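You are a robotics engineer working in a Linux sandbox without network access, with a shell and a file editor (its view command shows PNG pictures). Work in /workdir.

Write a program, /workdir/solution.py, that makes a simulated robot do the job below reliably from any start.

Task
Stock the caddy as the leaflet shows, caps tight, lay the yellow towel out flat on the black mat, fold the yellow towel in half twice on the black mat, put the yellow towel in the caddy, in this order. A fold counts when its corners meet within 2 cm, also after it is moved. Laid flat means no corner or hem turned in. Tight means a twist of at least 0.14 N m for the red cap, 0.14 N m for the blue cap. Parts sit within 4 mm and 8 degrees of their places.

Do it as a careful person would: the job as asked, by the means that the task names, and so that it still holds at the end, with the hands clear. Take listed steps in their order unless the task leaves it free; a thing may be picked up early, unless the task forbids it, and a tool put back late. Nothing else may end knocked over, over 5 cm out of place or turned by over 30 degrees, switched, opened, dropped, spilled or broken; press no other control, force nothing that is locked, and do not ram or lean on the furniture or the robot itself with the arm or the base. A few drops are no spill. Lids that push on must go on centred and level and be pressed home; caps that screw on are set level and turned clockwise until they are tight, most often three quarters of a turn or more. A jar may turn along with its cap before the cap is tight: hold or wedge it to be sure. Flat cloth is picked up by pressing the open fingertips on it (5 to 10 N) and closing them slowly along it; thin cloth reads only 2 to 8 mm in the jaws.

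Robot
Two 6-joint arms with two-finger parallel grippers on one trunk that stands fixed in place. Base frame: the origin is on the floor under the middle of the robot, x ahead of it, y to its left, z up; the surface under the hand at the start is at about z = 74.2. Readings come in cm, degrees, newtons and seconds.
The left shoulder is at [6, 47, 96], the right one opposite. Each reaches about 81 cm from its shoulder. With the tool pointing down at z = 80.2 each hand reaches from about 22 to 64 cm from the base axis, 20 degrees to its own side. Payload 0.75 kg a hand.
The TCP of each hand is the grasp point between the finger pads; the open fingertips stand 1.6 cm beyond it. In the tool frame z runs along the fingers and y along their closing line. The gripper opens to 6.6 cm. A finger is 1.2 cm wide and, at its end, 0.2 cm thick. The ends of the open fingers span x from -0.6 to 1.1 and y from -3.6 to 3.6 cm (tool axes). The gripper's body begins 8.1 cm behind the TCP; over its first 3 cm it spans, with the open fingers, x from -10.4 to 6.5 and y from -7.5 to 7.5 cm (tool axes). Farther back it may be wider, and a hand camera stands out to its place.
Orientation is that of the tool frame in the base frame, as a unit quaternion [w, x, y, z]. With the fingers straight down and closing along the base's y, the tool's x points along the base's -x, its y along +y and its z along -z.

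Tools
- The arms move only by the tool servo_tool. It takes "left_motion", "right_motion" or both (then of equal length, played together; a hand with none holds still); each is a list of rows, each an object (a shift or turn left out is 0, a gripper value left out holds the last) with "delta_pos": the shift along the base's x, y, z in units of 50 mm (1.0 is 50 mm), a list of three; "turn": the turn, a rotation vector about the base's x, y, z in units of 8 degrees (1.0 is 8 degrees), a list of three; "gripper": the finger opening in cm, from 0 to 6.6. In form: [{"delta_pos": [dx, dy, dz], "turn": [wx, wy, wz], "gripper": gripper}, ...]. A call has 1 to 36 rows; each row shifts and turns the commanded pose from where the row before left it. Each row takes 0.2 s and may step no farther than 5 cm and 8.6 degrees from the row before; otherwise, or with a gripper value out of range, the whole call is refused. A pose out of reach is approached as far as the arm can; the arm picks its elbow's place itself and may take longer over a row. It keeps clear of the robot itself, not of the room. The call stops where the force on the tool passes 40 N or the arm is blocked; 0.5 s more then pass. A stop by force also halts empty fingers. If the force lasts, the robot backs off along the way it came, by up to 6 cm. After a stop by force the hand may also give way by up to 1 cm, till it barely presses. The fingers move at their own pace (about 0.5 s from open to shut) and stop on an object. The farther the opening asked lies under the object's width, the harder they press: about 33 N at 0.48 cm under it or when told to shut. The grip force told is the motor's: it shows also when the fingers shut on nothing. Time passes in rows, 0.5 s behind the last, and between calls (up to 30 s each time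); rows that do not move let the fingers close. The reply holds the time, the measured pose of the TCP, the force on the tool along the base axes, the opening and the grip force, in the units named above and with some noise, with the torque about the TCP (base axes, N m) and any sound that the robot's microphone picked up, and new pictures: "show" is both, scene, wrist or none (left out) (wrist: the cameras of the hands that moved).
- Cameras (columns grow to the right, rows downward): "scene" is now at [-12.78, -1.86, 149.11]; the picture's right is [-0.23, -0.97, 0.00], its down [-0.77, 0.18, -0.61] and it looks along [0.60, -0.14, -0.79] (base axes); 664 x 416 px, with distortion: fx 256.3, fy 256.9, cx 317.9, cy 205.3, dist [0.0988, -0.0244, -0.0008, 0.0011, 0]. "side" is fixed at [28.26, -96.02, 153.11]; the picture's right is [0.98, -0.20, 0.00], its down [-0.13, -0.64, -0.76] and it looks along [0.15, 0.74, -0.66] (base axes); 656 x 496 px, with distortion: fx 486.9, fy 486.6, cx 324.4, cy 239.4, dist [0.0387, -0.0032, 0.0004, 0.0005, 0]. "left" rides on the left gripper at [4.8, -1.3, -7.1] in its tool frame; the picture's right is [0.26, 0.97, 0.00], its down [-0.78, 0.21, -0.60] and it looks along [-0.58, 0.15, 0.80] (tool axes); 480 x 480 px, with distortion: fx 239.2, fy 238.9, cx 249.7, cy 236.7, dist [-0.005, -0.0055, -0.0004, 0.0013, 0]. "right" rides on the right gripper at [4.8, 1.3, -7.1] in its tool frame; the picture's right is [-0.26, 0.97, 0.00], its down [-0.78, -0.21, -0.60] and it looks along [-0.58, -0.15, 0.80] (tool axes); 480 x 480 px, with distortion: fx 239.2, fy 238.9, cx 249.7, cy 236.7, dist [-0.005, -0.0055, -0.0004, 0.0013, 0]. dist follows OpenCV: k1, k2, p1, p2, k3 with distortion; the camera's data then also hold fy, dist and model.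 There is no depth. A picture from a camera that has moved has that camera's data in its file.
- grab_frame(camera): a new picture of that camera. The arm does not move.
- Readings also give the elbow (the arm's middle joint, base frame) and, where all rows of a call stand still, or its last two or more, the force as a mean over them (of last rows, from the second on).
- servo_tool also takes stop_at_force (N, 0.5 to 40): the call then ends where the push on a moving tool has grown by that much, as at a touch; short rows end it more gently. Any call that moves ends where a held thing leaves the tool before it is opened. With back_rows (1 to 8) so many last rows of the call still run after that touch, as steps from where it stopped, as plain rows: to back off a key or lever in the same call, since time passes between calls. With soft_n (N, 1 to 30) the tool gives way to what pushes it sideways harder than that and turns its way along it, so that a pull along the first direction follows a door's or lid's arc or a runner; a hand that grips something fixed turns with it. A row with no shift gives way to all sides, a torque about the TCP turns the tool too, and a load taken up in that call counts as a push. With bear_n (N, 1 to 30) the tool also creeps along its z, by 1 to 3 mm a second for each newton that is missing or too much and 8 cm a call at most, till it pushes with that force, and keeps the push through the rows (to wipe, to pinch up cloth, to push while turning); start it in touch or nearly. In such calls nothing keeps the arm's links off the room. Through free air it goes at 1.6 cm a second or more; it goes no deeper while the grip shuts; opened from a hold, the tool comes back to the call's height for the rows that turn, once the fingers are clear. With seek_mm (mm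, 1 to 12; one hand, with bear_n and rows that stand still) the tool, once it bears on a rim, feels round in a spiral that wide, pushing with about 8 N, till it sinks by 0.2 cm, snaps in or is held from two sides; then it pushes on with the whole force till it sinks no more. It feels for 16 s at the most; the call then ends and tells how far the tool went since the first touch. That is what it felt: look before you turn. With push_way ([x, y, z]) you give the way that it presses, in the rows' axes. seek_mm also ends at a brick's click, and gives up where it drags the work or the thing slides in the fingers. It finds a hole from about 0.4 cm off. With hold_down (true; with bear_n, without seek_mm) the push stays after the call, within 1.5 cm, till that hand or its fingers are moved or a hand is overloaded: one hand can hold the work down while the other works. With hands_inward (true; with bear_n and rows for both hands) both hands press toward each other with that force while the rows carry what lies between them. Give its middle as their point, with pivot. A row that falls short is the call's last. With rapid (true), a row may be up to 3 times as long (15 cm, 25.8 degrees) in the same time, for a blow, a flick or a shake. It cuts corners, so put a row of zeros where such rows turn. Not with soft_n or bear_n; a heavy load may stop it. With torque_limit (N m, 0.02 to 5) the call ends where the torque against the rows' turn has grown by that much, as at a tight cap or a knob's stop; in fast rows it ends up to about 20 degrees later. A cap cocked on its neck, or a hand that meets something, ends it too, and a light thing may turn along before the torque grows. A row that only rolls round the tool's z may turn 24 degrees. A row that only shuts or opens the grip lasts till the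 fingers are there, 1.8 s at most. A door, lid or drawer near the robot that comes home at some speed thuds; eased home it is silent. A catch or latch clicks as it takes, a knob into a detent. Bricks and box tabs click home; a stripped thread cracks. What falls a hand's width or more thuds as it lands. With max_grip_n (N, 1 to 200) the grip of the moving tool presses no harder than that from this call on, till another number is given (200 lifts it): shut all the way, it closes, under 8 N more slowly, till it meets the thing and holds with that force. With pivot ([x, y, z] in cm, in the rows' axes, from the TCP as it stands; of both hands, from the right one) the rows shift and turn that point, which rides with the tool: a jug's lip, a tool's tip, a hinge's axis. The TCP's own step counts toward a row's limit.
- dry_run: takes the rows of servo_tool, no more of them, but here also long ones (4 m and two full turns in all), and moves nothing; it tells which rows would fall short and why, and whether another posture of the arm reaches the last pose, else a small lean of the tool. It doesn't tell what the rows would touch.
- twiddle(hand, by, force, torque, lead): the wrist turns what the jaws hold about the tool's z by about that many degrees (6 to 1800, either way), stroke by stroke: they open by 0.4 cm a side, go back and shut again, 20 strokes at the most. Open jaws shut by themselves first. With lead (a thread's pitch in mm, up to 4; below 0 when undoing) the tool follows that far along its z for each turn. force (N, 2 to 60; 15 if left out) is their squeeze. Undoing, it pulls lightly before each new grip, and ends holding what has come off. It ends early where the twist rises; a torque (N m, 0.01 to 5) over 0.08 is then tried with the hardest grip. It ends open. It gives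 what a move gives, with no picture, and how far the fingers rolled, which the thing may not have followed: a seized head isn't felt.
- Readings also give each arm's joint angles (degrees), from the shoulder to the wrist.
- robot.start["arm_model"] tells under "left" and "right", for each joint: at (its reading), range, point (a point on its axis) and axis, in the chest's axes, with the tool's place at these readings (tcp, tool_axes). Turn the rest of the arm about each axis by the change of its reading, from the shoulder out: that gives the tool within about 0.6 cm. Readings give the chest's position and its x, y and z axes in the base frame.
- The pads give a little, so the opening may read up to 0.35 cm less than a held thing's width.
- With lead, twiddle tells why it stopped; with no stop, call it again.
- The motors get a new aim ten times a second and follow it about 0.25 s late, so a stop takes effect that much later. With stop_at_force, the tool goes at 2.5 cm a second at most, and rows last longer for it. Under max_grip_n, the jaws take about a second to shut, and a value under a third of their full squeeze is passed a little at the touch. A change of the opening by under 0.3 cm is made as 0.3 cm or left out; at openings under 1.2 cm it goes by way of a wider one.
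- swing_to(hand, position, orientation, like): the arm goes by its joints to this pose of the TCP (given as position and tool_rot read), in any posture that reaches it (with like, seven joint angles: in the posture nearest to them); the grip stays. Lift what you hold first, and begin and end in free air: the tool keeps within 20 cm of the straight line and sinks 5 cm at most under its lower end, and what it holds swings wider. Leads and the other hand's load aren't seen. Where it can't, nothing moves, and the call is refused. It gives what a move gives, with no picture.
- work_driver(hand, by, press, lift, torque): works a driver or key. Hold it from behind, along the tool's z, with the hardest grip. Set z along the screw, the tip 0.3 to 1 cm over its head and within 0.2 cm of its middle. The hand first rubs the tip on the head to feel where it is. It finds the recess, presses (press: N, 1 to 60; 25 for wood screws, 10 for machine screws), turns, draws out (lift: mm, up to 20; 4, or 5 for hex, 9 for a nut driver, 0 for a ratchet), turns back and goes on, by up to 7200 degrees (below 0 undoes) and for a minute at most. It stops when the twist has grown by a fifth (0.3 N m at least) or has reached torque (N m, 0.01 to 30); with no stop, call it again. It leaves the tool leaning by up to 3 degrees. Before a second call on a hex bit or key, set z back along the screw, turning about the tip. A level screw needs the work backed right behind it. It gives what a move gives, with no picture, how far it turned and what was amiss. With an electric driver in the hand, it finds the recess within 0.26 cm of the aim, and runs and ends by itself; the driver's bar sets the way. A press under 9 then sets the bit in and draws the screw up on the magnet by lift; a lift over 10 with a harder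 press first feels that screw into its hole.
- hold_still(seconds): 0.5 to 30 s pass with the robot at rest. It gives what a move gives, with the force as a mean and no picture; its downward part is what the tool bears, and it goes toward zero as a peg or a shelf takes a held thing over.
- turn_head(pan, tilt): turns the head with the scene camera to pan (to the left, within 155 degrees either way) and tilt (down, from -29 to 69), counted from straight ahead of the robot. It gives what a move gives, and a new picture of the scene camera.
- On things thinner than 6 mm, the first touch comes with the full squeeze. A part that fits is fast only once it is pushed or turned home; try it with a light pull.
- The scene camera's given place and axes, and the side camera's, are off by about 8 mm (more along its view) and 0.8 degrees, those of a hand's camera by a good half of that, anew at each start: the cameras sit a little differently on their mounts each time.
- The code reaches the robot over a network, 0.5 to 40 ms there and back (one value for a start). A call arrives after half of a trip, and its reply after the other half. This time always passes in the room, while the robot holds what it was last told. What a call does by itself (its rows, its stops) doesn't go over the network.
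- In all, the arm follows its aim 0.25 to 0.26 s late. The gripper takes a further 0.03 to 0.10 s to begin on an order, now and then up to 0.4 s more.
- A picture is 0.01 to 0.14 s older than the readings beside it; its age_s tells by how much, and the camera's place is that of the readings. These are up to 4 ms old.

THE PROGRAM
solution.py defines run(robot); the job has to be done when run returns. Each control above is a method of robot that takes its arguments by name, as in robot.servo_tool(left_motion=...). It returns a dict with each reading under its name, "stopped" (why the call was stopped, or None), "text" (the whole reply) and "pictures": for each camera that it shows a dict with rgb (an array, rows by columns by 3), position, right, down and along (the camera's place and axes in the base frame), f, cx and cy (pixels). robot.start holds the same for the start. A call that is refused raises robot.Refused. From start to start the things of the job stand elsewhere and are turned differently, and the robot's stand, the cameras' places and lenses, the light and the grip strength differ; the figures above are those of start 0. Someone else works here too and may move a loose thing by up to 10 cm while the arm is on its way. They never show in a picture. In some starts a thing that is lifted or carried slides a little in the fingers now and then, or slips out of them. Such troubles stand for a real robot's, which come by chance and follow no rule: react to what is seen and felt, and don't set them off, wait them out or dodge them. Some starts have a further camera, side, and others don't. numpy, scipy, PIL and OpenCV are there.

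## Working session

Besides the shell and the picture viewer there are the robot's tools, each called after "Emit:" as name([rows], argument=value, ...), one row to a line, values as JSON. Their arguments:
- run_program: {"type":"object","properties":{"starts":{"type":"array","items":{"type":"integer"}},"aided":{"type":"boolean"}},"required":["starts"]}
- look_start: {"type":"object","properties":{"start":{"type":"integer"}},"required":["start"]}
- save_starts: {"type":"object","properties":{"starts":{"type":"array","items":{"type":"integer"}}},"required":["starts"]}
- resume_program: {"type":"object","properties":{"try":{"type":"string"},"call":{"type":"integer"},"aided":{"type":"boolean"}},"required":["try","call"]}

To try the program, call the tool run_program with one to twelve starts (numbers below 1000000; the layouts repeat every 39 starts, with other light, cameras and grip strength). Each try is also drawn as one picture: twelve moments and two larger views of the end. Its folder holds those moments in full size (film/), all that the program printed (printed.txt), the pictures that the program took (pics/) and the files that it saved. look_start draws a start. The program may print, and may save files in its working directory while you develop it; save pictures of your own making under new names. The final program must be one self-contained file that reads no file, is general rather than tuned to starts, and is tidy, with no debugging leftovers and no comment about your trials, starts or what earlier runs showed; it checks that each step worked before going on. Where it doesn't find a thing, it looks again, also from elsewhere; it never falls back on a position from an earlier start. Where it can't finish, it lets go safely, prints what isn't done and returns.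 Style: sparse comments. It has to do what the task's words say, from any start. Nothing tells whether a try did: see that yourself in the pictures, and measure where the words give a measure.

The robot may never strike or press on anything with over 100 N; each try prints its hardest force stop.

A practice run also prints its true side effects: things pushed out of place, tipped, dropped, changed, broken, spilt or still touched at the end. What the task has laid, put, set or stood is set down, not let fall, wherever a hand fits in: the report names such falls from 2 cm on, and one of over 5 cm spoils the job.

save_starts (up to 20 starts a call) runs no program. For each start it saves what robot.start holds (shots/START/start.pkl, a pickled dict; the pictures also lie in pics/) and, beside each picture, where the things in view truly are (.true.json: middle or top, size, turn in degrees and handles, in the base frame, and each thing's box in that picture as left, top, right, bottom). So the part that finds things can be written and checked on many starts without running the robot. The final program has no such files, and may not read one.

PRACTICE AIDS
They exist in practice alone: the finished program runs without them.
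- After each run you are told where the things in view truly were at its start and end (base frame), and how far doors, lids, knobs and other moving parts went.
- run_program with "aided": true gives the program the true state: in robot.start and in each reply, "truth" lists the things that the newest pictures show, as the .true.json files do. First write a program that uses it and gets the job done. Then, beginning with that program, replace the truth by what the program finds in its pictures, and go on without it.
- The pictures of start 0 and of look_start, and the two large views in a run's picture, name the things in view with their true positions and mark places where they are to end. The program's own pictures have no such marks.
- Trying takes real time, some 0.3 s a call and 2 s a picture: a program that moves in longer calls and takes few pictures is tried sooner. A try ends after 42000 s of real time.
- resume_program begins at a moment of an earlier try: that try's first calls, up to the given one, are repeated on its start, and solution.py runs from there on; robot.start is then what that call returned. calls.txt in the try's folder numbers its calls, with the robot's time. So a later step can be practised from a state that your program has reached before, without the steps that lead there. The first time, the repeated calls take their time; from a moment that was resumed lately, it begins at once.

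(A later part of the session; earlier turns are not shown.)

```bash
cd /workdir; cat dev/t77.py; ls runs | tail -40; python3 dev/t77.py 048 059 2>&1 | cut -c1-220
```

```text
exec(open('/workdir/dev/lib.py').read())
import re,json,glob
def own(l):
    m=re.search(r'own (\[\[.*\]\])',l); return np.array(json.loads(m.group(1))) if m else None
f=lambda v:'('+' '.join('%4.1f'%x for x in v)+')'
for run in sys.argv[1:]:
  for d in sorted(glob.glob(f'runs/{run}_start*'),key=lambda s:int(s.split('start')[1])):
    L=open(d+'/notes.txt').read().split('\n'); ends=[i for i,l in enumerate(L) if ' ends ' in l]
    if not ends: continue
    LG=pickle.load(open(d+'/log.pkl','rb'))
    cal=[l for l in L if ' cal ' in l][0]; x=np.array(cal.split('[')[1].split(']')[0].split(),float)
    arm=Arm('right',-1); arm.offsets=x[15:21]
    e=ends[0]; nx=[i for i in range(e,len(L)) if '@survey' in L[i]][0]
    c=own(L[nx]); o=np.argsort(c[:,0]); near,far=o[:2],o[2:]
    ov=own(L[max(i for i in range(e) if '@over' in L[i])]); key=lambda k:ov[k,2]
    near=sorted(near,key=key); far=sorted(far,key=key); order=[far[0],far[1],near[1],near[0]]
    E=[i for i in range(nx,len(L)) if re.search(r' @?end ',L[i])]
    if not E: continue
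    dn=[i for i in range(E[0],len(L)) if '@down right' in L[i]][0]; fr=[i for i in range(dn,len(L)) if '@freed right' in L[i]][0]
    gr=[L[i] for i in range(nx,E[0]) if ' grip ' in L[i]]
    r=LG[int(L[dn].split()[0])-1]['reply']; w,qx,qy,qz=r['right_tool_rot']
    arm.read=Pose(vec(*r['right_position']),Rotation.from_quat([qx,qy,qz,w]).as_matrix()); tip=arm.pose.at(TIP); z=arm.pose.R[:,2]
    a,b=own(L[dn])[order],own(L[fr])[order]
    print(d[5:].replace('start',''),'tip-L1',f(tip-a[0]),'lean %d@%d'%(np.degrees(np.arccos(-z[2])),bearing(z)),'L3',f(a[2]-tip),'L4',f(a[3]-tip),'| L3',f(b[2]-tip),'L4',f(b[3]-tip),gr[-2].split('[')[1][:10] if len(gr)>1 else '', 'F%d'%r['right_finger_force'])
051_start20
051_start21
051_start26
051_start27
051_start29
051_start33
051_start4
051_start5
051_start9
052_start4
053_start4
054_start4
055_start4
056_start4
057_start4
058_start4
059_start0
059_start12
059_start14
059_start2
059_start20
059_start26
059_start27
059_start36
059_start4
059_start5
059_start7
059_start8
060_start12
060_start2
060_start21
060_start27
060_start29
060_start3
060_start30
060_start4
060_start5
060_start7
060_start8
060_start9
048_3 tip-L1 (-6.2  6.6  2.0) lean 29@134 L3 ( 0.7  0.4  2.0) L4 ( 0.5  0.5  2.2) | L3 ( 6.9 -4.9 -0.6) L4 ( 5.9 -4.9  0.1) 2.66 -1.33 F32
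048_7 tip-L1 (-5.7  4.8  2.0) lean 29@139 L3 (-0.4  1.0  1.6) L4 ( 0.0  1.0  1.6) | L3 ( 6.3 -3.8  0.0) L4 ( 5.1 -3.3  0.5) 0.98 1.70  F23
048_8 tip-L1 (-3.9  6.9  1.8) lean 29@137 L3 (-1.7  0.1  1.6) L4 (-1.6  0.2  1.8) | L3 ( 4.0 -4.3  0.1) L4 ( 2.7 -3.5  1.2) 1.70 1.92  F6
048_12 tip-L1 (-5.6  5.2  1.1) lean 29@137 L3 ( 0.2  0.7  2.8) L4 (-0.2  0.1  2.9) | L3 ( 4.3 -3.5  1.9) L4 ( 3.7 -2.6  2.6) 2.33 -1.14 F32
048_14 tip-L1 (-5.2  6.1  1.5) lean 30@134 L3 ( 1.3 -1.4  2.0) L4 ( 0.2 -0.3  1.9) | L3 ( 4.8 -3.8 -1.4) L4 ( 4.6 -3.6 -0.7) 1.16 1.71  F5
048_15 tip-L1 (-5.2  5.5  1.8) lean 29@138 L3 ( 0.1 -0.1  2.6) L4 (-1.0  0.6  0.9) | L3 ( 4.7 -5.1 -0.9) L4 ( 3.6 -2.9  0.4) 1.33 1.80  F20
048_16 tip-L1 (-6.2  6.1  2.1) lean 29@136 L3 (-0.3  1.6  2.7) L4 (-0.5  1.0  0.5) | L3 (-1.9 -0.3  3.2) L4 (-0.6  1.4  1.3) 1.38 2.74  F32
048_17 tip-L1 (-5.2  1.9  1.2) lean 30@140 L3 ( 0.1  0.2  1.1) L4 (-0.5  0.7  1.5) | L3 ( 4.9 -2.2  0.7) L4 ( 3.8 -2.8  0.4) 1.45 1.34  F4
048_28 tip-L1 (-5.5  5.7  1.6) lean 29@135 L3 ( 0.3 -1.1  3.2) L4 (-0.1 -1.0  0.7) | L3 ( 6.0 -5.6 -0.8) L4 ( 2.5 -2.9 -0.1) 1.83 1.72  F6
048_30 tip-L1 (-5.0  5.6  1.6) lean 29@137 L3 ( 0.4  0.0  1.0) L4 (-0.6  1.4  1.2) | L3 ( 4.1 -2.2  1.9) L4 ( 3.4 -2.8  3.7) 1.78 1.53  F7
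048_31 tip-L1 (-6.5  6.1  1.9) lean 29@140 L3 ( 0.3  0.2  2.0) L4 ( 0.2 -0.1  1.2) | L3 ( 9.2 -4.7 -0.6) L4 ( 3.2 -4.6  1.4) 1.27 2.40  F11
059_2 tip-L1 (-5.8  4.1  2.1) lean 42@137 L3 (-0.9  0.7  1.5) L4 ( 0.0  0.1  2.9) | L3 (-0.3  0.6  2.6) L4 (-4.1  1.1  1.8) 2.74 -1.35 F19
059_4 tip-L1 (-5.7  4.6  2.1) lean 42@131 L3 ( 0.4 -0.1  2.5) L4 ( 0.1 -0.3  3.2) | L3 ( 1.2 -1.6  2.7) L4 (-1.9  1.9  2.8) 1.77 1.57  F18
059_5 tip-L1 (-6.4  2.9  1.7) lean 41@137 L3 ( 2.0 -1.2  0.1) L4 ( 0.5  0.6  2.0) | L3 ( 4.1 -1.5  0.3) L4 (-0.4 -1.8  1.7) 1.24 1.61  F18
059_7 tip-L1 (-6.7  3.7  1.8) lean 41@134 L3 ( 0.1  0.2  2.0) L4 (-0.9  1.1  1.8) | L3 (-0.0 -0.1  2.7) L4 (-2.0  1.5  2.1) 1.73 1.48  F24
059_8 tip-L1 (-4.2  5.1  1.7) lean 42@135 L3 ( 0.0 -2.2  0.8) L4 (-2.5 -0.4  2.1) | L3 ( 3.4 -3.9 -0.9) L4 (-3.5  1.8 -1.1) 1.72 1.90  F20
059_12 tip-L1 (-7.7  4.5  2.1) lean 33@135 L3 ( 0.7 -0.4  2.8) L4 (-0.0  0.5  0.5) | L3 ( 1.3 -2.7  2.4) L4 (-0.2 -1.0  0.4) 1.61 1.56  F21
059_14 tip-L1 (-7.5  4.6  2.2) lean 33@139 L3 ( 1.7 -1.0  2.9) L4 (-0.8  1.0  0.4) | L3 ( 8.2 -2.0 -0.3) L4 (-0.9 -2.1  0.4) 1.24 2.14  F18
059_20 tip-L1 (-6.3  3.3  2.1) lean 41@139 L3 ( 2.5 -2.0  1.2) L4 ( 0.4 -0.7  1.6) | L3 ( 3.8 -3.3 -1.2) L4 ( 0.6 -2.1  1.0) 1.52 1.88  F2
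059_26 tip-L1 (-4.7  3.9  2.2) lean 41@134 L3 (-0.2 -0.2  1.6) L4 (-1.3  1.0  0.7) | L3 ( 0.9 -2.3  1.3) L4 (-0.4 -0.9  1.7) 1.99 1.40  F20
059_27 tip-L1 (-6.4  4.2  1.9) lean 41@135 L3 ( 2.0 -1.5  1.7) L4 ( 0.9 -0.4  2.7) | L3 ( 4.7 -4.2 -1.7) L4 ( 4.0 -4.8 -1.2) 1.47 1.92  F20
059_36 tip-L1 (-7.0  4.7  2.0) lean 33@139 L3 (-0.4  0.5  2.5) L4 (-0.9  0.6  0.9) | L3 ( 7.5 -0.7  1.7) L4 (-1.5 -1.0  1.1) 1.74 1.74  F26
```

```bash
cd /workdir; cat dev/t73.py; python3 dev/t73.py 048 2>&1 | cut -c1-220 | head -120
```

```text
import sys,re,json,glob,numpy as np,itertools
def own(l):
    m=re.search(r'own (\[\[.*\]\])',l); return np.array(json.loads(m.group(1))) if m else None
f=lambda v:'(%4.1f %4.1f)'%(v[0],v[1])
for d in sorted(glob.glob(f'runs/{sys.argv[1]}_start*'),key=lambda s:int(s.split('start')[1])):
    if len(sys.argv)>2 and d.split('start')[1] not in sys.argv[2:]: continue
    L=open(d+'/notes.txt').read().split('\n'); ends=[i for i,l in enumerate(L) if ' ends ' in l]
    for e,nxt in zip(ends,ends[1:]+[len(L)]):
        nx=[i for i in range(e,len(L)) if '@survey' in L[i]][0]
        c=own(L[nx]); o=np.argsort(c[:,0]); near,far=o[:2],o[2:]
        ov=own(L[max(i for i in range(e) if '@over' in L[i])]); key=lambda k:ov[k,2]
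        near=sorted(near,key=key); far=sorted(far,key=key); order=[far[0],far[1],near[1],near[0]]
        c=c[order]; print(d[5:],'strip',f(c[1]-c[0]),f(c[2]-c[3])); seen=False; n=0
        for l in L[nx+1:nxt]:
            w=l.split()
            if len(w)<2 or w[1][0]!='@': continue
            if w[1]=='@freed' and w[2]=='right': seen=True
            if not seen or w[1] not in('@freed','@patted','@survey','@stowed','@ironed') or (w[1]=='@freed' and w[2]=='left'): continue
            c=own(l)[order]; sp=max(np.linalg.norm((a-b)[:2]) for a,b in itertools.combinations(c,2))
            if w[1]=='@survey' and n: continue
            n+=w[1]=='@survey'
            print(f'    {w[1]:8} {sp:.1f} L2-L1 {f(c[1]-c[0])} L3-L4 {f(c[2]-c[3])} L4-L1 {f(c[3]-c[0])} z',np.round(c[:,2]-74,1))
048_start3 strip (-0.5  0.1) ( 0.4  0.2)
    @freed   4.1 L2-L1 (-2.0 -1.4) L3-L4 ( 1.0  0.0) L4-L1 (-0.3  1.7) z [0.3 0.6 1.7 2.4]
    @patted  4.2 L2-L1 (-2.1 -1.4) L3-L4 ( 0.9  0.2) L4-L1 (-0.1  1.5) z [0.3 0.5 1.7 1.1]
    @survey  4.2 L2-L1 (-2.1 -1.4) L3-L4 ( 0.9  0.2) L4-L1 (-0.1  1.5) z [0.3 0.5 1.7 1.1]
    @freed   2.1 L2-L1 ( 0.1 -1.2) L3-L4 ( 0.7 -0.2) L4-L1 ( 1.0  0.3) z [0.7 1.4 0.5 2.8]
    @patted  3.4 L2-L1 (-0.7 -2.0) L3-L4 ( 0.9  1.0) L4-L1 ( 0.7 -0.5) z [0.6 1.1 0.5 1.6]
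    @stowed  3.4 L2-L1 (-0.7 -2.0) L3-L4 ( 0.9  1.0) L4-L1 ( 0.7 -0.5) z [0.6 1.1 0.5 1.6]
048_start7 strip ( 0.0  0.9) ( 0.2 -0.5)
    @freed   1.6 L2-L1 (-0.2  0.4) L3-L4 ( 1.2 -0.5) L4-L1 (-0.6  1.5) z [0.3 1.  2.3 2.8]
    @patted  1.5 L2-L1 (-0.1  0.5) L3-L4 ( 1.3 -0.5) L4-L1 (-0.4  1.4) z [0.3 0.9 1.2 1.1]
    @survey  1.5 L2-L1 (-0.1  0.5) L3-L4 ( 1.3 -0.5) L4-L1 (-0.4  1.4) z [0.3 0.9 1.2 1.1]
    @freed   2.1 L2-L1 ( 0.5 -0.3) L3-L4 ( 1.4  0.6) L4-L1 ( 0.7 -1.0) z [1.  3.1 2.3 4.1]
    @patted  3.0 L2-L1 ( 1.2 -0.5) L3-L4 ( 1.3  0.7) L4-L1 ( 1.7 -1.1) z [0.6 1.2 0.7 1.4]
    @stowed  3.0 L2-L1 ( 1.2 -0.5) L3-L4 ( 1.3  0.7) L4-L1 ( 1.7 -1.1) z [0.6 1.2 0.7 1.4]
048_start8 strip (-0.1  0.6) ( 0.3  0.6)
    @freed   3.6 L2-L1 ( 0.1  0.6) L3-L4 ( 1.3 -0.8) L4-L1 (-1.2  3.4) z [0.3 0.7 2.2 3.3]
    @patted  3.4 L2-L1 ( 0.1  0.6) L3-L4 ( 1.3 -0.9) L4-L1 (-1.0  3.3) z [0.3 0.7 1.9 3.1]
    @survey  3.4 L2-L1 ( 0.1  0.6) L3-L4 ( 1.3 -0.9) L4-L1 (-1.0  3.3) z [0.3 0.7 1.9 3.1]
    @freed   2.4 L2-L1 (-0.4 -0.4) L3-L4 ( 2.0  0.2) L4-L1 (-1.9  1.4) z [0.5 2.7 3.  3.7]
    @patted  2.4 L2-L1 (-0.4 -0.4) L3-L4 ( 1.9  0.0) L4-L1 (-2.0  1.3) z [0.5 1.9 2.6 3.2]
    @stowed  2.4 L2-L1 (-0.4 -0.4) L3-L4 ( 1.9  0.0) L4-L1 (-2.0  1.3) z [0.5 1.9 2.6 3.2]
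048_start12 strip (-0.5 -0.4) (-1.2  0.5)
    @freed   3.4 L2-L1 (-0.4 -0.4) L3-L4 ( 0.6 -0.9) L4-L1 (-1.9  2.6) z [1.1 1.  4.1 4.8]
    @patted  3.3 L2-L1 (-0.6 -0.3) L3-L4 ( 0.5 -0.1) L4-L1 (-2.3  2.3) z [0.9 0.8 2.3 3.5]
    @survey  3.3 L2-L1 (-0.6 -0.3) L3-L4 ( 0.5 -0.1) L4-L1 (-2.3  2.3) z [0.9 0.8 2.3 3.5]
    @freed   11.7 L2-L1 ( 0.8  0.7) L3-L4 (10.1 -1.8) L4-L1 (-10.3  4.4) z [1.  0.5 3.1 2.7]
    @patted  11.7 L2-L1 ( 0.7  0.7) L3-L4 (10.4 -1.9) L4-L1 (-10.4  4.4) z [1.  0.5 2.9 2.6]
    @freed   24.5 L2-L1 ( 0.2  0.0) L3-L4 (18.8 -12.6) L4-L1 (-20.4 13.2) z [1.2 1.4 4.4 0.1]
    @patted  24.6 L2-L1 ( 0.4 -0.1) L3-L4 (18.9 -12.2) L4-L1 (-20.5 12.8) z [1.4 1.5 3.9 0.1]
    @stowed  24.6 L2-L1 ( 0.4 -0.1) L3-L4 (18.9 -12.2) L4-L1 (-20.5 12.8) z [1.4 1.5 3.9 0.1]
048_start14 strip (-0.5  0.7) (-0.3 -0.2)
    @freed   2.6 L2-L1 (-0.1  0.8) L3-L4 ( 0.2 -0.2) L4-L1 (-0.6  2.5) z [0.7 0.6 0.8 1.5]
    @patted  2.6 L2-L1 (-0.1  0.8) L3-L4 ( 0.2 -0.3) L4-L1 (-0.6  2.5) z [0.6 0.6 0.7 0.9]
    @survey  2.6 L2-L1 (-0.1  0.8) L3-L4 ( 0.2 -0.3) L4-L1 (-0.6  2.5) z [0.6 0.6 0.7 0.9]
    @freed   2.0 L2-L1 ( 0.4  0.7) L3-L4 ( 0.9  0.1) L4-L1 (-0.8  1.8) z [1.3 1.9 2.8 2.9]
    @patted  1.9 L2-L1 ( 0.4  0.8) L3-L4 ( 1.0  0.1) L4-L1 (-0.9  1.7) z [0.5 0.6 1.6 1.7]
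    @stowed  1.9 L2-L1 ( 0.4  0.8) L3-L4 ( 1.0  0.1) L4-L1 (-0.9  1.7) z [0.5 0.6 1.6 1.7]
048_start15 strip (-1.1  0.3) ( 0.4  0.4)
    @freed   3.1 L2-L1 (-0.2  0.5) L3-L4 ( 1.1 -2.2) L4-L1 (-1.6  2.6) z [0.3 1.2 1.2 2.5]
    @patted  3.0 L2-L1 (-0.2  0.4) L3-L4 ( 0.6 -2.3) L4-L1 (-1.4  2.6) z [0.3 1.1 0.9 2.2]
    @survey  3.0 L2-L1 (-0.2  0.4) L3-L4 ( 0.6 -2.3) L4-L1 (-1.4  2.6) z [0.3 1.1 0.9 2.2]
    @freed   2.3 L2-L1 (-1.5 -0.6) L3-L4 ( 0.7 -2.0) L4-L1 (-1.5  1.7) z [0.5 1.4 1.8 3.4]
    @patted  2.3 L2-L1 (-1.6 -0.9) L3-L4 ( 0.1 -2.0) L4-L1 (-1.3  1.4) z [0.5 1.  0.9 2.2]
    @stowed  2.3 L2-L1 (-1.6 -0.9) L3-L4 ( 0.1 -2.0) L4-L1 (-1.3  1.4) z [0.5 1.  0.9 2.2]
048_start16 strip (-1.4 -0.1) ( 0.4 -1.0)
    @freed   10.1 L2-L1 (-1.7  0.0) L3-L4 (-1.3 -1.7) L4-L1 (-6.8  7.5) z [0.3 0.6 5.6 3.7]
    @patted  10.1 L2-L1 (-1.7 -0.1) L3-L4 (-1.3 -1.7) L4-L1 (-6.8  7.5) z [0.3 0.6 5.5 3.7]
    @survey  10.1 L2-L1 (-1.7 -0.1) L3-L4 (-1.3 -1.7) L4-L1 (-6.8  7.5) z [0.3 0.6 5.5 3.7]
    @freed   27.3 L2-L1 (-1.3  0.3) L3-L4 (-2.1 -0.1) L4-L1 (-15.9 20.6) z [0.5 1.  0.6 1.2]
    @patted  27.3 L2-L1 (-0.9  0.1) L3-L4 (-2.1 -0.1) L4-L1 (-15.8 20.7) z [0.5 0.5 0.6 1.2]
    @stowed  27.3 L2-L1 (-0.9  0.1) L3-L4 (-2.1 -0.1) L4-L1 (-15.8 20.7) z [0.5 0.5 0.6 1.2]
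048_start17 strip (-0.6 -3.1) (-0.4 -0.7)
    @freed   3.4 L2-L1 (-1.0 -3.3) L3-L4 ( 1.1  0.6) L4-L1 (-1.4 -0.9) z [1.  0.6 2.9 2.6]
    @patted  3.7 L2-L1 (-1.1 -3.5) L3-L4 ( 1.1 -0.1) L4-L1 (-1.0 -1.1) z [1.1 0.3 2.4 1.9]
    @survey  3.7 L2-L1 (-1.1 -3.5) L3-L4 ( 1.1 -0.1) L4-L1 (-1.0 -1.1) z [1.1 0.3 2.4 1.9]
    @freed   36.3 L2-L1 (-18.4 -17.1) L3-L4 (14.4 -16.3) L4-L1 (-21.9 -19.2) z [0.3 2.3 2.3 0.1]
    @patted  36.2 L2-L1 (-18.4 -17.1) L3-L4 (13.4 -16.0) L4-L1 (-21.9 -19.2) z [0.3 2.3 2.5 0.1]
    @stowed  36.2 L2-L1 (-18.4 -17.1) L3-L4 (13.4 -16.0) L4-L1 (-21.9 -19.2) z [0.3 2.3 2.5 0.1]
048_start28 strip (-0.9 -2.0) (-0.3 -2.4)
    @freed   6.7 L2-L1 (-3.5 -3.9) L3-L4 ( 3.5 -2.7) L4-L1 (-3.0  2.8) z [0.6 0.5 1.4 2.1]
    @patted  6.7 L2-L1 (-3.6 -3.9) L3-L4 ( 3.6 -2.7) L4-L1 (-3.0  2.8) z [0.6 0.5 1.1 2.1]
    @survey  6.7 L2-L1 (-3.6 -3.9) L3-L4 ( 3.6 -2.7) L4-L1 (-3.0  2.8) z [0.6 0.5 1.1 2.1]
048_start30 strip ( 0.1  0.1) ( 1.0  0.3)
    @freed   3.5 L2-L1 ( 0.3  0.2) L3-L4 ( 0.7  0.6) L4-L1 (-1.6  2.8) z [0.7 1.1 4.2 6. ]
    @patted  3.8 L2-L1 ( 0.3  0.1) L3-L4 ( 1.9  2.2) L4-L1 (-2.6  1.5) z [0.8 0.9 2.5 3.4]
    @survey  3.8 L2-L1 ( 0.3  0.1) L3-L4 ( 1.9  2.2) L4-L1 (-2.6  1.5) z [0.8 0.9 2.5 3.4]
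    @freed   2.1 L2-L1 ( 0.3 -0.3) L3-L4 ( 0.6  1.4) L4-L1 ( 0.9 -1.9) z [0.5 0.6 2.2 2.7]
    @patted  2.4 L2-L1 ( 0.5 -0.6) L3-L4 ( 0.8  1.4) L4-L1 ( 0.9 -2.2) z [0.5 0.6 1.4 1.7]
    @stowed  2.4 L2-L1 ( 0.5 -0.6) L3-L4 ( 0.8  1.4) L4-L1 ( 0.9 -2.2) z [0.5 0.6 1.4 1.7]
048_start31 strip (-1.4  1.0) (-0.4  0.5)
    @freed   6.0 L2-L1 (-1.1  1.1) L3-L4 ( 6.0 -0.1) L4-L1 (-3.3  1.5) z [0.3 0.5 1.6 3.6]
    @patted  5.8 L2-L1 (-1.2  1.1) L3-L4 ( 5.8 -0.3) L4-L1 (-3.1  1.5) z [0.3 0.5 1.1 3.7]
    @survey  5.8 L2-L1 (-1.2  1.1) L3-L4 ( 5.8 -0.3) L4-L1 (-3.1  1.5) z [0.3 0.5 1.1 3.7]
    @freed   3.3 L2-L1 (-2.0  0.6) L3-L4 ( 3.2 -0.6) L4-L1 (-2.9 -0.5) z [0.5 1.4 0.6 5.2]
    @patted  2.5 L2-L1 (-2.2  0.3) L3-L4 ( 2.3  0.2) L4-L1 (-2.3 -1.0) z [0.5 0.7 0.8 2.7]
    @stowed  2.5 L2-L1 (-2.2  0.3) L3-L4 ( 2.3  0.2) L4-L1 (-2.3 -1.0) z [0.5 0.7 0.8 2.7]
```

```bash
cd /workdir; python3 dev/t73.py 051 2>&1 | cut -c1-120 | awk '/start/{print;n=0;next} /@survey/{print;n=1;next} n==0{print} /@stowed/{print}'
```

```text
051_start1 strip (-1.9  0.9) (-1.0 -1.0)
    @freed   31.9 L2-L1 (-1.7  1.0) L3-L4 (-0.1 -0.8) L4-L1 (-31.8  0.4) z [0.3 0.5 0.3 0.7]
    @ironed  33.3 L2-L1 (-2.5  0.4) L3-L4 (-1.5 -1.8) L4-L1 (-31.8  0.2) z [0.3 0.5 0.3 0.7]
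    @freed   33.1 L2-L1 (-2.5  0.4) L3-L4 (-1.4  0.1) L4-L1 (-31.7  0.2) z [0.3 0.5 0.7 0.4]
    @ironed  33.3 L2-L1 (-2.5  0.4) L3-L4 (-1.7 -1.4) L4-L1 (-31.6  0.2) z [0.3 0.5 0.3 0.7]
    @freed   30.4 L2-L1 (-2.5  0.4) L3-L4 (-0.7 -0.4) L4-L1 (-29.7  0.1) z [0.3 0.5 0.3 0.7]
    @ironed  30.8 L2-L1 (-2.5  0.4) L3-L4 (-1.2 -1.0) L4-L1 (-29.6  0.1) z [0.3 0.5 0.3 0.7]
051_start2 strip ( 0.2  0.4) ( 0.5  1.2)
    @freed   32.3 L2-L1 ( 0.5  0.3) L3-L4 ( 0.7  1.1) L4-L1 (-31.8  1.4) z [0.9 0.8 1.  0.3]
    @ironed  32.3 L2-L1 ( 0.2  0.0) L3-L4 (-0.4  0.3) L4-L1 (-31.7  1.4) z [0.8 1.  0.3 0.3]
    @freed   33.1 L2-L1 (-1.3 -2.1) L3-L4 (-1.3  0.7) L4-L1 (-31.8  0.9) z [0.9 0.4 0.3 0.3]
    @ironed  33.1 L2-L1 (-1.2 -2.1) L3-L4 (-1.3  0.5) L4-L1 (-31.8  0.9) z [0.9 0.4 0.3 0.3]
    @freed   3.9 L2-L1 (-2.6 -2.9) L3-L4 ( 1.9  0.4) L4-L1 (-2.4 -1.2) z [0.7 0.3 2.  1.6]
    @ironed  3.5 L2-L1 (-2.0 -2.7) L3-L4 ( 2.4  0.5) L4-L1 (-1.6 -1.1) z [0.4 0.3 1.8 1.4]
    @survey  4.7 L2-L1 (-1.9 -2.9) L3-L4 ( 1.8  0.7) L4-L1 ( 0.4 -1.4) z [0.6 0.3 1.5 1.3]
    @stowed  4.4 L2-L1 (-1.9  0.7) L3-L4 (-0.9 -1.2) L4-L1 (-3.1 -0.6) z [0.7 0.8 1.7 1. ]
051_start4 strip (-0.4  0.6) ( 0.3 -1.1)
    @freed   2.1 L2-L1 (-0.8 -0.3) L3-L4 ( 2.1 -0.4) L4-L1 (-1.2 -1.1) z [0.3 0.5 1.9 0.7]
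    @ironed  2.9 L2-L1 (-0.8 -0.3) L3-L4 ( 1.7 -0.6) L4-L1 ( 0.0 -1.1) z [0.3 0.4 1.1 0.8]
    @survey  2.9 L2-L1 (-0.8 -0.3) L3-L4 ( 1.7 -0.6) L4-L1 ( 0.0 -1.1) z [0.3 0.4 1.1 0.8]
    @stowed  3.3 L2-L1 (-0.9 -0.7) L3-L4 (-1.4 -0.5) L4-L1 (-1.4  2.3) z [0.5 0.5 1.3 0.7]
051_start5 strip (-0.4  0.3) ( 0.5 -0.2)
    @freed   6.0 L2-L1 ( 0.0  0.2) L3-L4 ( 5.9 -1.1) L4-L1 (-4.7  0.4) z [0.3 0.9 1.  2.7]
    @ironed  2.3 L2-L1 ( 0.2  0.3) L3-L4 ( 1.4 -0.2) L4-L1 ( 0.4 -1.2) z [0.3 0.5 1.1 2.5]
    @survey  2.3 L2-L1 ( 0.1  0.3) L3-L4 ( 1.5 -0.5) L4-L1 ( 0.2 -0.8) z [0.3 0.7 0.9 2.7]
    @stowed  3.8 L2-L1 (-2.1  1.0) L3-L4 (-0.6 -0.7) L4-L1 (-1.6  3.4) z [0.5 0.9 0.8 1.8]
051_start9 strip (-0.2  1.0) ( 0.3  0.5)
051_start10 strip ( 0.0  0.0) (-0.6  0.4)
    @freed   3.7 L2-L1 (-2.2 -2.1) L3-L4 ( 3.5  0.8) L4-L1 (-2.1 -2.0) z [0.3 0.8 1.  2.1]
    @ironed  4.2 L2-L1 (-2.1 -2.2) L3-L4 ( 3.4  0.8) L4-L1 (-1.4 -1.9) z [0.3 0.7 0.5 1.8]
    @survey  5.4 L2-L1 (-1.5 -1.9) L3-L4 ( 3.2  1.2) L4-L1 ( 0.4 -1.2) z [0.3 0.9 0.4 1.5]
    @stowed  4.5 L2-L1 ( 2.0  0.7) L3-L4 (-2.4 -1.2) L4-L1 ( 0.4 -0.1) z [0.5 1.6 1.5 2.5]
051_start20 strip (-0.3 -0.1) (-0.1  0.0)
    @freed   4.7 L2-L1 ( 0.1  0.1) L3-L4 ( 4.7  0.0) L4-L1 (-3.4 -0.2) z [0.3 0.6 0.3 2.9]
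    @ironed  1.8 L2-L1 ( 0.2  0.1) L3-L4 ( 0.2  0.0) L4-L1 ( 1.5 -0.7) z [0.3 0.5 0.3 1.4]
    @survey  1.3 L2-L1 ( 0.1  0.2) L3-L4 ( 0.6 -0.2) L4-L1 ( 0.5 -0.5) z [0.3 0.8 0.6 2.1]
    @stowed  3.2 L2-L1 ( 0.0  1.5) L3-L4 (-0.9 -0.6) L4-L1 ( 0.5  3.2) z [0.5 0.5 0.5 1.1]
051_start21 strip ( 0.1  2.3) ( 0.7  0.5)
    @freed   1.6 L2-L1 (-0.1  0.6) L3-L4 ( 1.2  0.4) L4-L1 (-0.6  1.1) z [0.3 1.1 1.5 2.2]
    @ironed  1.8 L2-L1 (-0.2  0.4) L3-L4 ( 0.8  0.7) L4-L1 ( 0.5  0.6) z [0.3 0.7 0.5 1.4]
    @survey  1.8 L2-L1 (-0.2  0.4) L3-L4 ( 0.8  0.7) L4-L1 ( 0.5  0.6) z [0.3 0.7 0.5 1.4]
    @stowed  5.3 L2-L1 (-3.2 -3.3) L3-L4 (-0.4 -2.3) L4-L1 (-2.3 -2.3) z [0.5 0.5 0.8 2. ]
051_start26 strip (-0.6  0.1) (-0.3 -0.5)
    @freed   2.2 L2-L1 (-0.9 -0.2) L3-L4 ( 2.1 -0.1) L4-L1 (-1.0 -1.1) z [0.3 0.5 1.4 2.1]
    @ironed  3.3 L2-L1 (-0.8 -0.2) L3-L4 ( 1.1 -0.1) L4-L1 ( 1.2 -1.3) z [0.3 0.4 1.1 0.7]
    @survey  2.9 L2-L1 (-1.0 -0.2) L3-L4 ( 1.0 -0.7) L4-L1 ( 0.7 -0.5) z [0.3 0.4 1.  1.1]
    @stowed  3.8 L2-L1 (-1.1  0.9) L3-L4 (-2.1 -1.7) L4-L1 (-1.0  3.7) z [0.5 0.5 1.3 0.5]
051_start27 strip (-0.4 -0.3) ( 1.0  0.3)
    @freed   3.2 L2-L1 (-0.3 -0.2) L3-L4 ( 3.0 -1.1) L4-L1 (-2.6  0.6) z [0.4 0.5 1.2 3.1]
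    @ironed  1.5 L2-L1 (-0.1 -0.2) L3-L4 ( 1.5  0.2) L4-L1 (-0.7 -0.7) z [0.3 0.4 1.1 1.9]
    @survey  1.5 L2-L1 (-0.1 -0.2) L3-L4 ( 1.5  0.2) L4-L1 (-0.7 -0.7) z [0.3 0.4 1.1 1.9]
    @stowed  4.2 L2-L1 (-2.9 -1.0) L3-L4 (-0.4 -2.2) L4-L1 (-2.9 -0.4) z [0.5 0.8 1.4 2.5]
051_start29 strip ( 0.9  0.1) (-1.0  0.2)
    @freed   2.3 L2-L1 (-0.3  0.1) L3-L4 ( 1.8  0.6) L4-L1 ( 0.2 -0.1) z [1.5 1.3 0.9 1.6]
    @ironed  2.9 L2-L1 (-0.9 -0.1) L3-L4 ( 1.7  0.8) L4-L1 ( 0.3 -0.5) z [0.7 0.5 0.3 0.4]
    @survey  2.9 L2-L1 (-0.9 -0.1) L3-L4 ( 1.7  0.8) L4-L1 ( 0.3 -0.5) z [0.7 0.5 0.3 0.4]
    @stowed  2.3 L2-L1 ( 1.2  0.1) L3-L4 (-1.7 -1.5) L4-L1 ( 1.2  1.3) z [0.5 0.7 0.9 0.8]
```

```bash
cd /workdir; python3 dev/t73.py 059 2>&1 | cut -c1-120 | awk '/start/{print;n=0;next} /@survey/{print;n=1;next} n==0{print} /@stowed/{print}'
```

```text
059_start2 strip (-0.1  1.0) (-0.2  0.2)
    @freed   11.2 L2-L1 ( 0.4  0.7) L3-L4 ( 3.8 -0.5) L4-L1 (-9.9  5.2) z [0.4 0.8 5.1 4.3]
    @ironed  9.8 L2-L1 ( 1.3  0.6) L3-L4 ( 9.0 -3.8) L4-L1 (-7.2  1.0) z [0.3 0.3 2.  1.5]
    @survey  9.0 L2-L1 ( 1.7  1.0) L3-L4 ( 8.4 -3.3) L4-L1 (-4.6  1.8) z [0.3 0.3 1.6 1.6]
059_start2 strip (-1.9 -1.0) ( 0.3 -1.0)
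    @freed   31.8 L2-L1 (-1.8 -0.4) L3-L4 ( 0.8  0.1) L4-L1 (-31.8  1.5) z [0.6 0.3 2.2 1.1]
    @patted  31.8 L2-L1 (-1.8 -0.4) L3-L4 ( 1.2 -0.9) L4-L1 (-31.8  1.5) z [0.6 0.3 1.2 0.9]
    @freed   11.0 L2-L1 (-2.9 -0.5) L3-L4 ( 2.8 -3.3) L4-L1 (-10.8  2.2) z [0.7 0.3 5.3 4.8]
    @ironed  8.6 L2-L1 (-2.9 -0.5) L3-L4 ( 4.2 -3.3) L4-L1 (-8.6  0.1) z [0.7 0.3 1.9 1.8]
    @ironed  7.8 L2-L1 (-2.9 -0.5) L3-L4 ( 3.8 -2.4) L4-L1 (-7.7 -1.0) z [0.7 0.3 1.5 0.6]
    @survey  3.3 L2-L1 (-2.7  0.1) L3-L4 (-1.0 -2.2) L4-L1 (-1.3 -0.1) z [0.3 0.3 0.4 1.3]
    @stowed  1.6 L2-L1 ( 0.0 -0.6) L3-L4 (-1.2  0.9) L4-L1 (-0.4 -1.1) z [0.5 0.5 0.5 0.5]
059_start4 strip (-0.9  0.3) (-0.3 -0.3)
    @freed   10.0 L2-L1 ( 0.1  0.5) L3-L4 ( 3.1 -3.5) L4-L1 (-7.6  6.5) z [0.4 0.6 5.2 5.3]
    @ironed  6.6 L2-L1 ( 1.9 -0.4) L3-L4 ( 6.5 -1.3) L4-L1 (-4.3  0.5) z [0.3 0.3 3.7 3.4]
    @survey  8.0 L2-L1 ( 1.2 -0.4) L3-L4 ( 4.8 -1.7) L4-L1 (-6.7  1.0) z [0.3 0.3 2.5 3.1]
    @stowed  29.8 L2-L1 (-12.6 -19.0) L3-L4 (-18.8 -22.5) L4-L1 ( 5.4  4.8) z [0.1 0.5 1.3 1.8]
059_start5 strip ( 0.5  0.2) ( 0.9  0.5)
    @freed   7.5 L2-L1 ( 0.6  0.2) L3-L4 ( 4.5  0.3) L4-L1 (-6.8  1.1) z [0.7 1.  2.7 4.1]
    @ironed  4.4 L2-L1 ( 1.0  0.2) L3-L4 ( 2.8  2.0) L4-L1 (-2.6 -2.4) z [0.4 0.5 1.1 3. ]
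    @survey  3.4 L2-L1 ( 2.0  1.3) L3-L4 ( 2.9  1.7) L4-L1 (-0.7 -0.7) z [0.5 0.3 1.  3.2]
    @stowed  30.3 L2-L1 ( 1.5  0.4) L3-L4 ( 2.5  2.2) L4-L1 (-20.6 -20.4) z [3.7 3.4 1.1 0.7]
059_start7 strip (-0.8 -0.9) (-0.4  0.3)
    @freed   10.1 L2-L1 (-0.2 -0.2) L3-L4 ( 2.0 -1.6) L4-L1 (-8.7  5.2) z [0.7 0.7 5.2 4.6]
    @ironed  5.1 L2-L1 (-0.1 -0.4) L3-L4 ( 2.9  0.7) L4-L1 (-5.1  0.0) z [0.7 1.  3.6 2.3]
    @survey  4.9 L2-L1 (-0.1 -0.4) L3-L4 ( 2.1  0.8) L4-L1 (-4.9 -0.6) z [0.7 0.9 3.3 2.1]
    @stowed  5.1 L2-L1 (-1.2  0.1) L3-L4 (-0.3 -2.5) L4-L1 (-2.3  4.5) z [0.7 0.9 1.8 0.7]
059_start8 strip ( 0.3  0.2) ( 0.7 -0.5)
    @freed   10.9 L2-L1 ( 0.9  0.2) L3-L4 ( 6.9 -5.7) L4-L1 (-7.7  6.9) z [0.8 0.7 1.6 1.4]
    @ironed  4.2 L2-L1 ( 1.0  0.3) L3-L4 ( 2.2 -1.6) L4-L1 (-2.8  2.0) z [0.7 0.6 1.  3.5]
    @survey  1.5 L2-L1 ( 1.5  0.0) L3-L4 (-0.3 -0.1) L4-L1 ( 0.3  0.1) z [0.5 0.4 1.  2.8]
    @stowed  22.7 L2-L1 (-7.3 -21.3) L3-L4 ( 1.2  0.8) L4-L1 (-8.2 -21.2) z [0.6 0.5 0.7 0.6]
059_start12 strip (-0.2 -0.1) (-0.3 -0.1)
    @freed   8.6 L2-L1 (-0.3 -0.2) L3-L4 ( 1.5 -1.7) L4-L1 (-7.9  3.5) z [0.3 0.9 4.8 2.8]
    @ironed  2.6 L2-L1 (-0.2 -0.2) L3-L4 ( 2.4 -1.1) L4-L1 (-2.6  0.5) z [0.3 0.7 0.9 3.2]
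    @survey  1.9 L2-L1 (-0.2 -0.8) L3-L4 ( 1.6 -1.1) L4-L1 (-1.5 -0.3) z [0.3 0.4 0.7 2.9]
    @stowed  4.0 L2-L1 (-1.6  0.4) L3-L4 (-0.1 -1.4) L4-L1 (-3.4  2.1) z [0.5 0.5 0.5 1.8]
059_start14 strip (-1.2  1.2) (-0.4  0.5)
    @freed   9.1 L2-L1 (-0.7  1.4) L3-L4 ( 9.1  0.1) L4-L1 (-8.4  2.5) z [0.3 0.5 2.2 2.9]
    @ironed  8.9 L2-L1 (-0.7  1.4) L3-L4 ( 8.6  2.3) L4-L1 (-7.7  0.6) z [0.3 0.5 2.2 1.3]
    @ironed  5.9 L2-L1 (-0.6  1.3) L3-L4 ( 5.4  2.4) L4-L1 (-4.3 -0.4) z [0.3 0.4 2.5 2.5]
    @survey  5.4 L2-L1 ( 0.2  1.7) L3-L4 ( 5.2  1.3) L4-L1 (-1.4  0.7) z [0.3 0.4 0.3 3. ]
    @stowed  27.7 L2-L1 (-0.4 -1.7) L3-L4 ( 0.9 -1.5) L4-L1 (-19.6 -19.0) z [0.5 3.4 0.5 1.8]
059_start20 strip (-0.6 -0.5) (-0.8 -0.4)
    @freed   5.8 L2-L1 (-1.2 -0.6) L3-L4 ( 3.2 -1.2) L4-L1 (-5.7  1.2) z [0.3 0.3 1.2 3.4]
    @ironed  5.8 L2-L1 (-1.2 -0.6) L3-L4 ( 4.0  0.6) L4-L1 (-5.8 -0.4) z [0.3 0.3 0.9 2.3]
    @ironed  5.0 L2-L1 (-1.1 -0.7) L3-L4 ( 3.5  1.1) L4-L1 (-4.8 -1.3) z [0.3 0.3 1.  2.1]
    @survey  3.1 L2-L1 ( 1.1  0.0) L3-L4 ( 2.9  1.2) L4-L1 (-0.2  0.1) z [0.3 0.3 0.7 2.3]
    @stowed  2.7 L2-L1 (-0.6  0.2) L3-L4 (-0.4 -0.7) L4-L1 (-2.3  0.7) z [0.5 0.5 0.7 2.7]
059_start26 strip (-0.2  1.3) ( 0.6  0.5)
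    @freed   6.5 L2-L1 ( 1.2  1.5) L3-L4 ( 1.3 -1.4) L4-L1 (-5.1  3.0) z [0.3 0.7 3.8 4.2]
    @ironed  3.6 L2-L1 ( 1.2  1.4) L3-L4 ( 0.5 -0.8) L4-L1 (-2.4  0.9) z [0.3 0.7 0.8 2.3]
    @survey  2.6 L2-L1 ( 2.0  1.3) L3-L4 ( 0.3 -0.6) L4-L1 (-0.3  0.2) z [0.3 0.4 1.  2.7]
    @stowed  2.6 L2-L1 ( 0.7 -1.4) L3-L4 ( 1.9 -0.2) L4-L1 (-1.9 -0.9) z [0.5 0.5 0.5 1.6]
059_start27 strip (-0.3 -0.7) (-0.3 -0.4)
    @freed   3.0 L2-L1 ( 0.5  0.3) L3-L4 ( 0.7  0.6) L4-L1 (-2.4 -0.6) z [0.4 0.9 0.6 1.1]
    @ironed  2.6 L2-L1 ( 0.8  0.2) L3-L4 ( 0.4  0.8) L4-L1 (-1.2 -1.5) z [0.4 0.7 0.4 1.1]
    @survey  2.6 L2-L1 ( 2.1  1.5) L3-L4 ( 0.3  0.5) L4-L1 ( 0.3  0.3) z [0.3 0.3 0.5 1. ]
059_start27 strip ( 0.4  0.0) (-0.1  0.0)
    @freed   30.6 L2-L1 ( 0.7  0.1) L3-L4 ( 0.2 -0.2) L4-L1 (-29.9 -0.9) z [0.3 0.7 3.1 2.7]
059_start36 strip (-0.4  0.3) (-0.4  0.5)
    @freed   9.3 L2-L1 (-0.1  0.6) L3-L4 ( 9.0  0.3) L4-L1 (-8.5  3.7) z [0.3 1.8 4.  3.4]
    @ironed  6.4 L2-L1 (-0.1  0.6) L3-L4 ( 6.0  2.2) L4-L1 (-5.0  0.1) z [0.3 1.8 3.2 2.2]
    @survey  6.1 L2-L1 ( 2.5  1.6) L3-L4 ( 5.1  3.3) L4-L1 (-1.6  0.6) z [0.3 1.6 3.1 2.4]
    @stowed  24.7 L2-L1 (-13.8 -18.0) L3-L4 ( 1.3 -3.0) L4-L1 (-13.5 -18.5) z [0.7 0.8 0.6 2.8]
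```

```bash
cd /workdir; awk '/def take_corners/{p=1} /def crease/{p=0} p' dev/cloth_v14.py; echo ======; awk '/def stow/{p=1} p' dev/cloth_v15.py; echo =====; awk '/def take_corners/{p=1} /def sight/{p=0} p' dev/cloth_v15.py; echo ====; grep -n "clock" src/10_base.py src/30_rig.py src/40_parts.py; grep -h "@peeled" runs/051_start*/notes.txt | cut -c1-40 | tr '\n' ';'
```

```text
    def take_corners(self, arm, hold):
        """Lifts the two corners that lie on each other in one pinch, and gives the place where they lay."""
        for _ in range(3):
            self.pinch({arm: hold})
            start = at_height(self.held[arm][0], CLOTH)
            self.lead({arm: [(start + 5 * heading(hold.way) + 6.5 * UP, None)]}, 2.0)
            view, chart = self.rig.look(arm), Chart(start - 3, start + 3, 0.1)
            left_behind = chart.lay(view, view.share["yellow"], CLOTH)[chart.distance(start - 0.8 * heading(hold.way)) < 1.8].mean()
            note("@peeled", left_behind, start, towel())  #dbg
            if "own_corners" in TRUTH.get("yellow towel", {}): left_behind = 1.0 * any(span(c, start) < 8 and c[2] < CLOTH + 1.5 for c in TRUTH["yellow towel"]["own_corners"])  #dbg
            if left_behind < 0.25:
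                return start
            self.lead({arm: [(start + 2 * UP, None)]}, 2.0)
            self.release(arm, at={arm: start}, rise=0.9, lift=5.0)
            self.iron({arm: Stroke(hold.point + 1.5 * heading(hold.into + 90), hold.into + 190, 4.6)})
            hold.deepen()
        raise Failure("the lower corner doesn't come into the fingers")

    def sight(self, corner, way):
        """Of the corners that lie on each other near `corner`: the topmost, and the corner of their outline."""
        arm, stack = self.rig.right, Hold(corner, way, "square", yaw=way, depth=2.0)
        self.rig.travel({arm: stack.pose(arm).raised(7)}, 82, grip=WIDE_OPEN)
        view = self.rig.look(arm)
        stack.find(view, 5)
        top = top_corner(view, stack.point, way)
        note("@sight", "right", top, stack.point, towel())  #dbg
        return top, stack.point

    def pat(self, points, yaw):
        arm = self.rig.right
        goals = [arm.standing(point + 0.4 * UP, yaw, 0)[0] for point in points]
        self.rig.travel({arm: goals[0].raised(5)}, 84, grip=0)
        for goal in goals:
            self.touch({arm: goal}, 8)
            self.rig.press([arm], 8, 4)
            self.rig.move({arm: [arm.pose.raised(4)]}, step=2.0)
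            snap(self.rig, arm, "patted")  #dbg

======
    def stow(self, corners, ahead, bay):
        """Carries the towel by all four corners at once, and lays it down along a diagonal of the bay."""
        arm, way, slope = self.rig.right, ahead + 135, bay.R @ heading(-135)
        start, self.bay = self.take_corners(arm, Tuck(corners[1], way, "stack", 2.4, WIDE_OPEN, 0)), bay
        yaw = arm.outward(start) + self.held[arm][1] + wrap(bearing(-slope) - way)
        self.lead({arm: [(start + 9 * heading(way) + 27 * UP, None)]}, 2.0)
        self.lead({arm: [(bay.p - 9 * slope + height * UP, yaw) for height in (27, 22, 22)]}, 2.0)
        snap(self.rig, None, "hang")  #dbg
        self.lead({arm: [(bay.p + by * slope + height * UP, yaw) for by, height in ((-8, 20), (-2, 17), (3.5, 12), (7.5, 6), (9, 2.2))]}, 1.5)
        self.release(arm, rise=0.9, opening=5.0)
        self.pat(bay.p + 9 * slope, yaw)
        top, _, outline = self.sight(bay.p + 11.5 * slope, bearing(-slope))
        self.rig.travel({arm: arm.facing(bay.p + 3 * slope, 0, 30 * arm.side, vec(2, 0, 20))}, 88, grip=WIDE_OPEN); snap(self.rig, arm, "bay")  #dbg
        shape = self.rig.search(lambda view: spot_towel(view, z=CADDY_TOP), "towel")
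        reach = abs(bay.local(shape.rim)[:, :2]).max()
        note("@stowed", shape.area, bay.local(shape.middle), reach, span(top, outline), towel())  #dbg
        self.verify(reach < BAY_SIZE / 2 + 1.5 and 0.12 < shape.area / TOWEL ** 2 < 0.31 and span(top, outline) < 2.6,
                    "the towel doesn't lie evenly folded in the caddy")
=====
    def take_corners(self, arm, hold):
        """Lifts the corners that lie on each other in one pinch, and gives the place where they lay."""
        for _ in range(3):
            self.pinch({arm: hold})
            start = at_height(self.held[arm][0], CLOTH)
            self.lead({arm: [(start + 5 * heading(hold.way) + 6.5 * UP, None)]}, 2.0)
            view, chart = self.rig.look(arm), Chart(start - 3, start + 3, 0.1)
            left_behind = chart.lay(view, view.share["yellow"], CLOTH)[chart.distance(start - 0.8 * heading(hold.way)) < 1.8].mean()
            note("@peeled", left_behind, start, towel())  #dbg
            if left_behind < 0.25:
                return start
            self.lead({arm: [(start + 2 * UP, None)]}, 2.0)
            self.release(arm, at={arm: start}, rise=0.6, opening=5.0)
            self.pat(start, hold.way)
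            hold.deepen()
        raise Failure("the lowest corner doesn't come into the fingers")

====
src/40_parts.py:239:        """Turns the held cap clockwise about its axis while bearing on it; gives the torque."""
678 @peeled 0.91 [32.62 -15.91 74.40] op;709 @peeled 0.70 [32.10 -16.12 74.40] op;738 @peeled 0.55 [33.51 -16.32 74.40] op;680 @peeled 0.00 [34.38 -16.63 74.40] op;681 @peeled 0.99 [33.13 -15.31 74.40] op;711 @peeled 0.70 [31.65 -15.86 74.40] op;741 @peeled 0.00 [33.25 -15.87 74.40] op;489 @peeled 0.00 [34.01 -19.93 74.40] op;612 @peeled 0.00 [33.54 -17.18 74.40] op;535 @peeled 0.00 [35.89 -14.97 74.40] op;505 @peeled 0.00 [32.89 -15.04 74.40] op;691 @peeled 0.00 [38.00 -15.75 74.40] op;520 @peeled 0.00 [32.47 -15.87 74.40] op;518 @peeled 0.00 [32.66 -16.22 74.40] op;521 @peeled 0.00 [32.00 -20.16 74.40] op;
```

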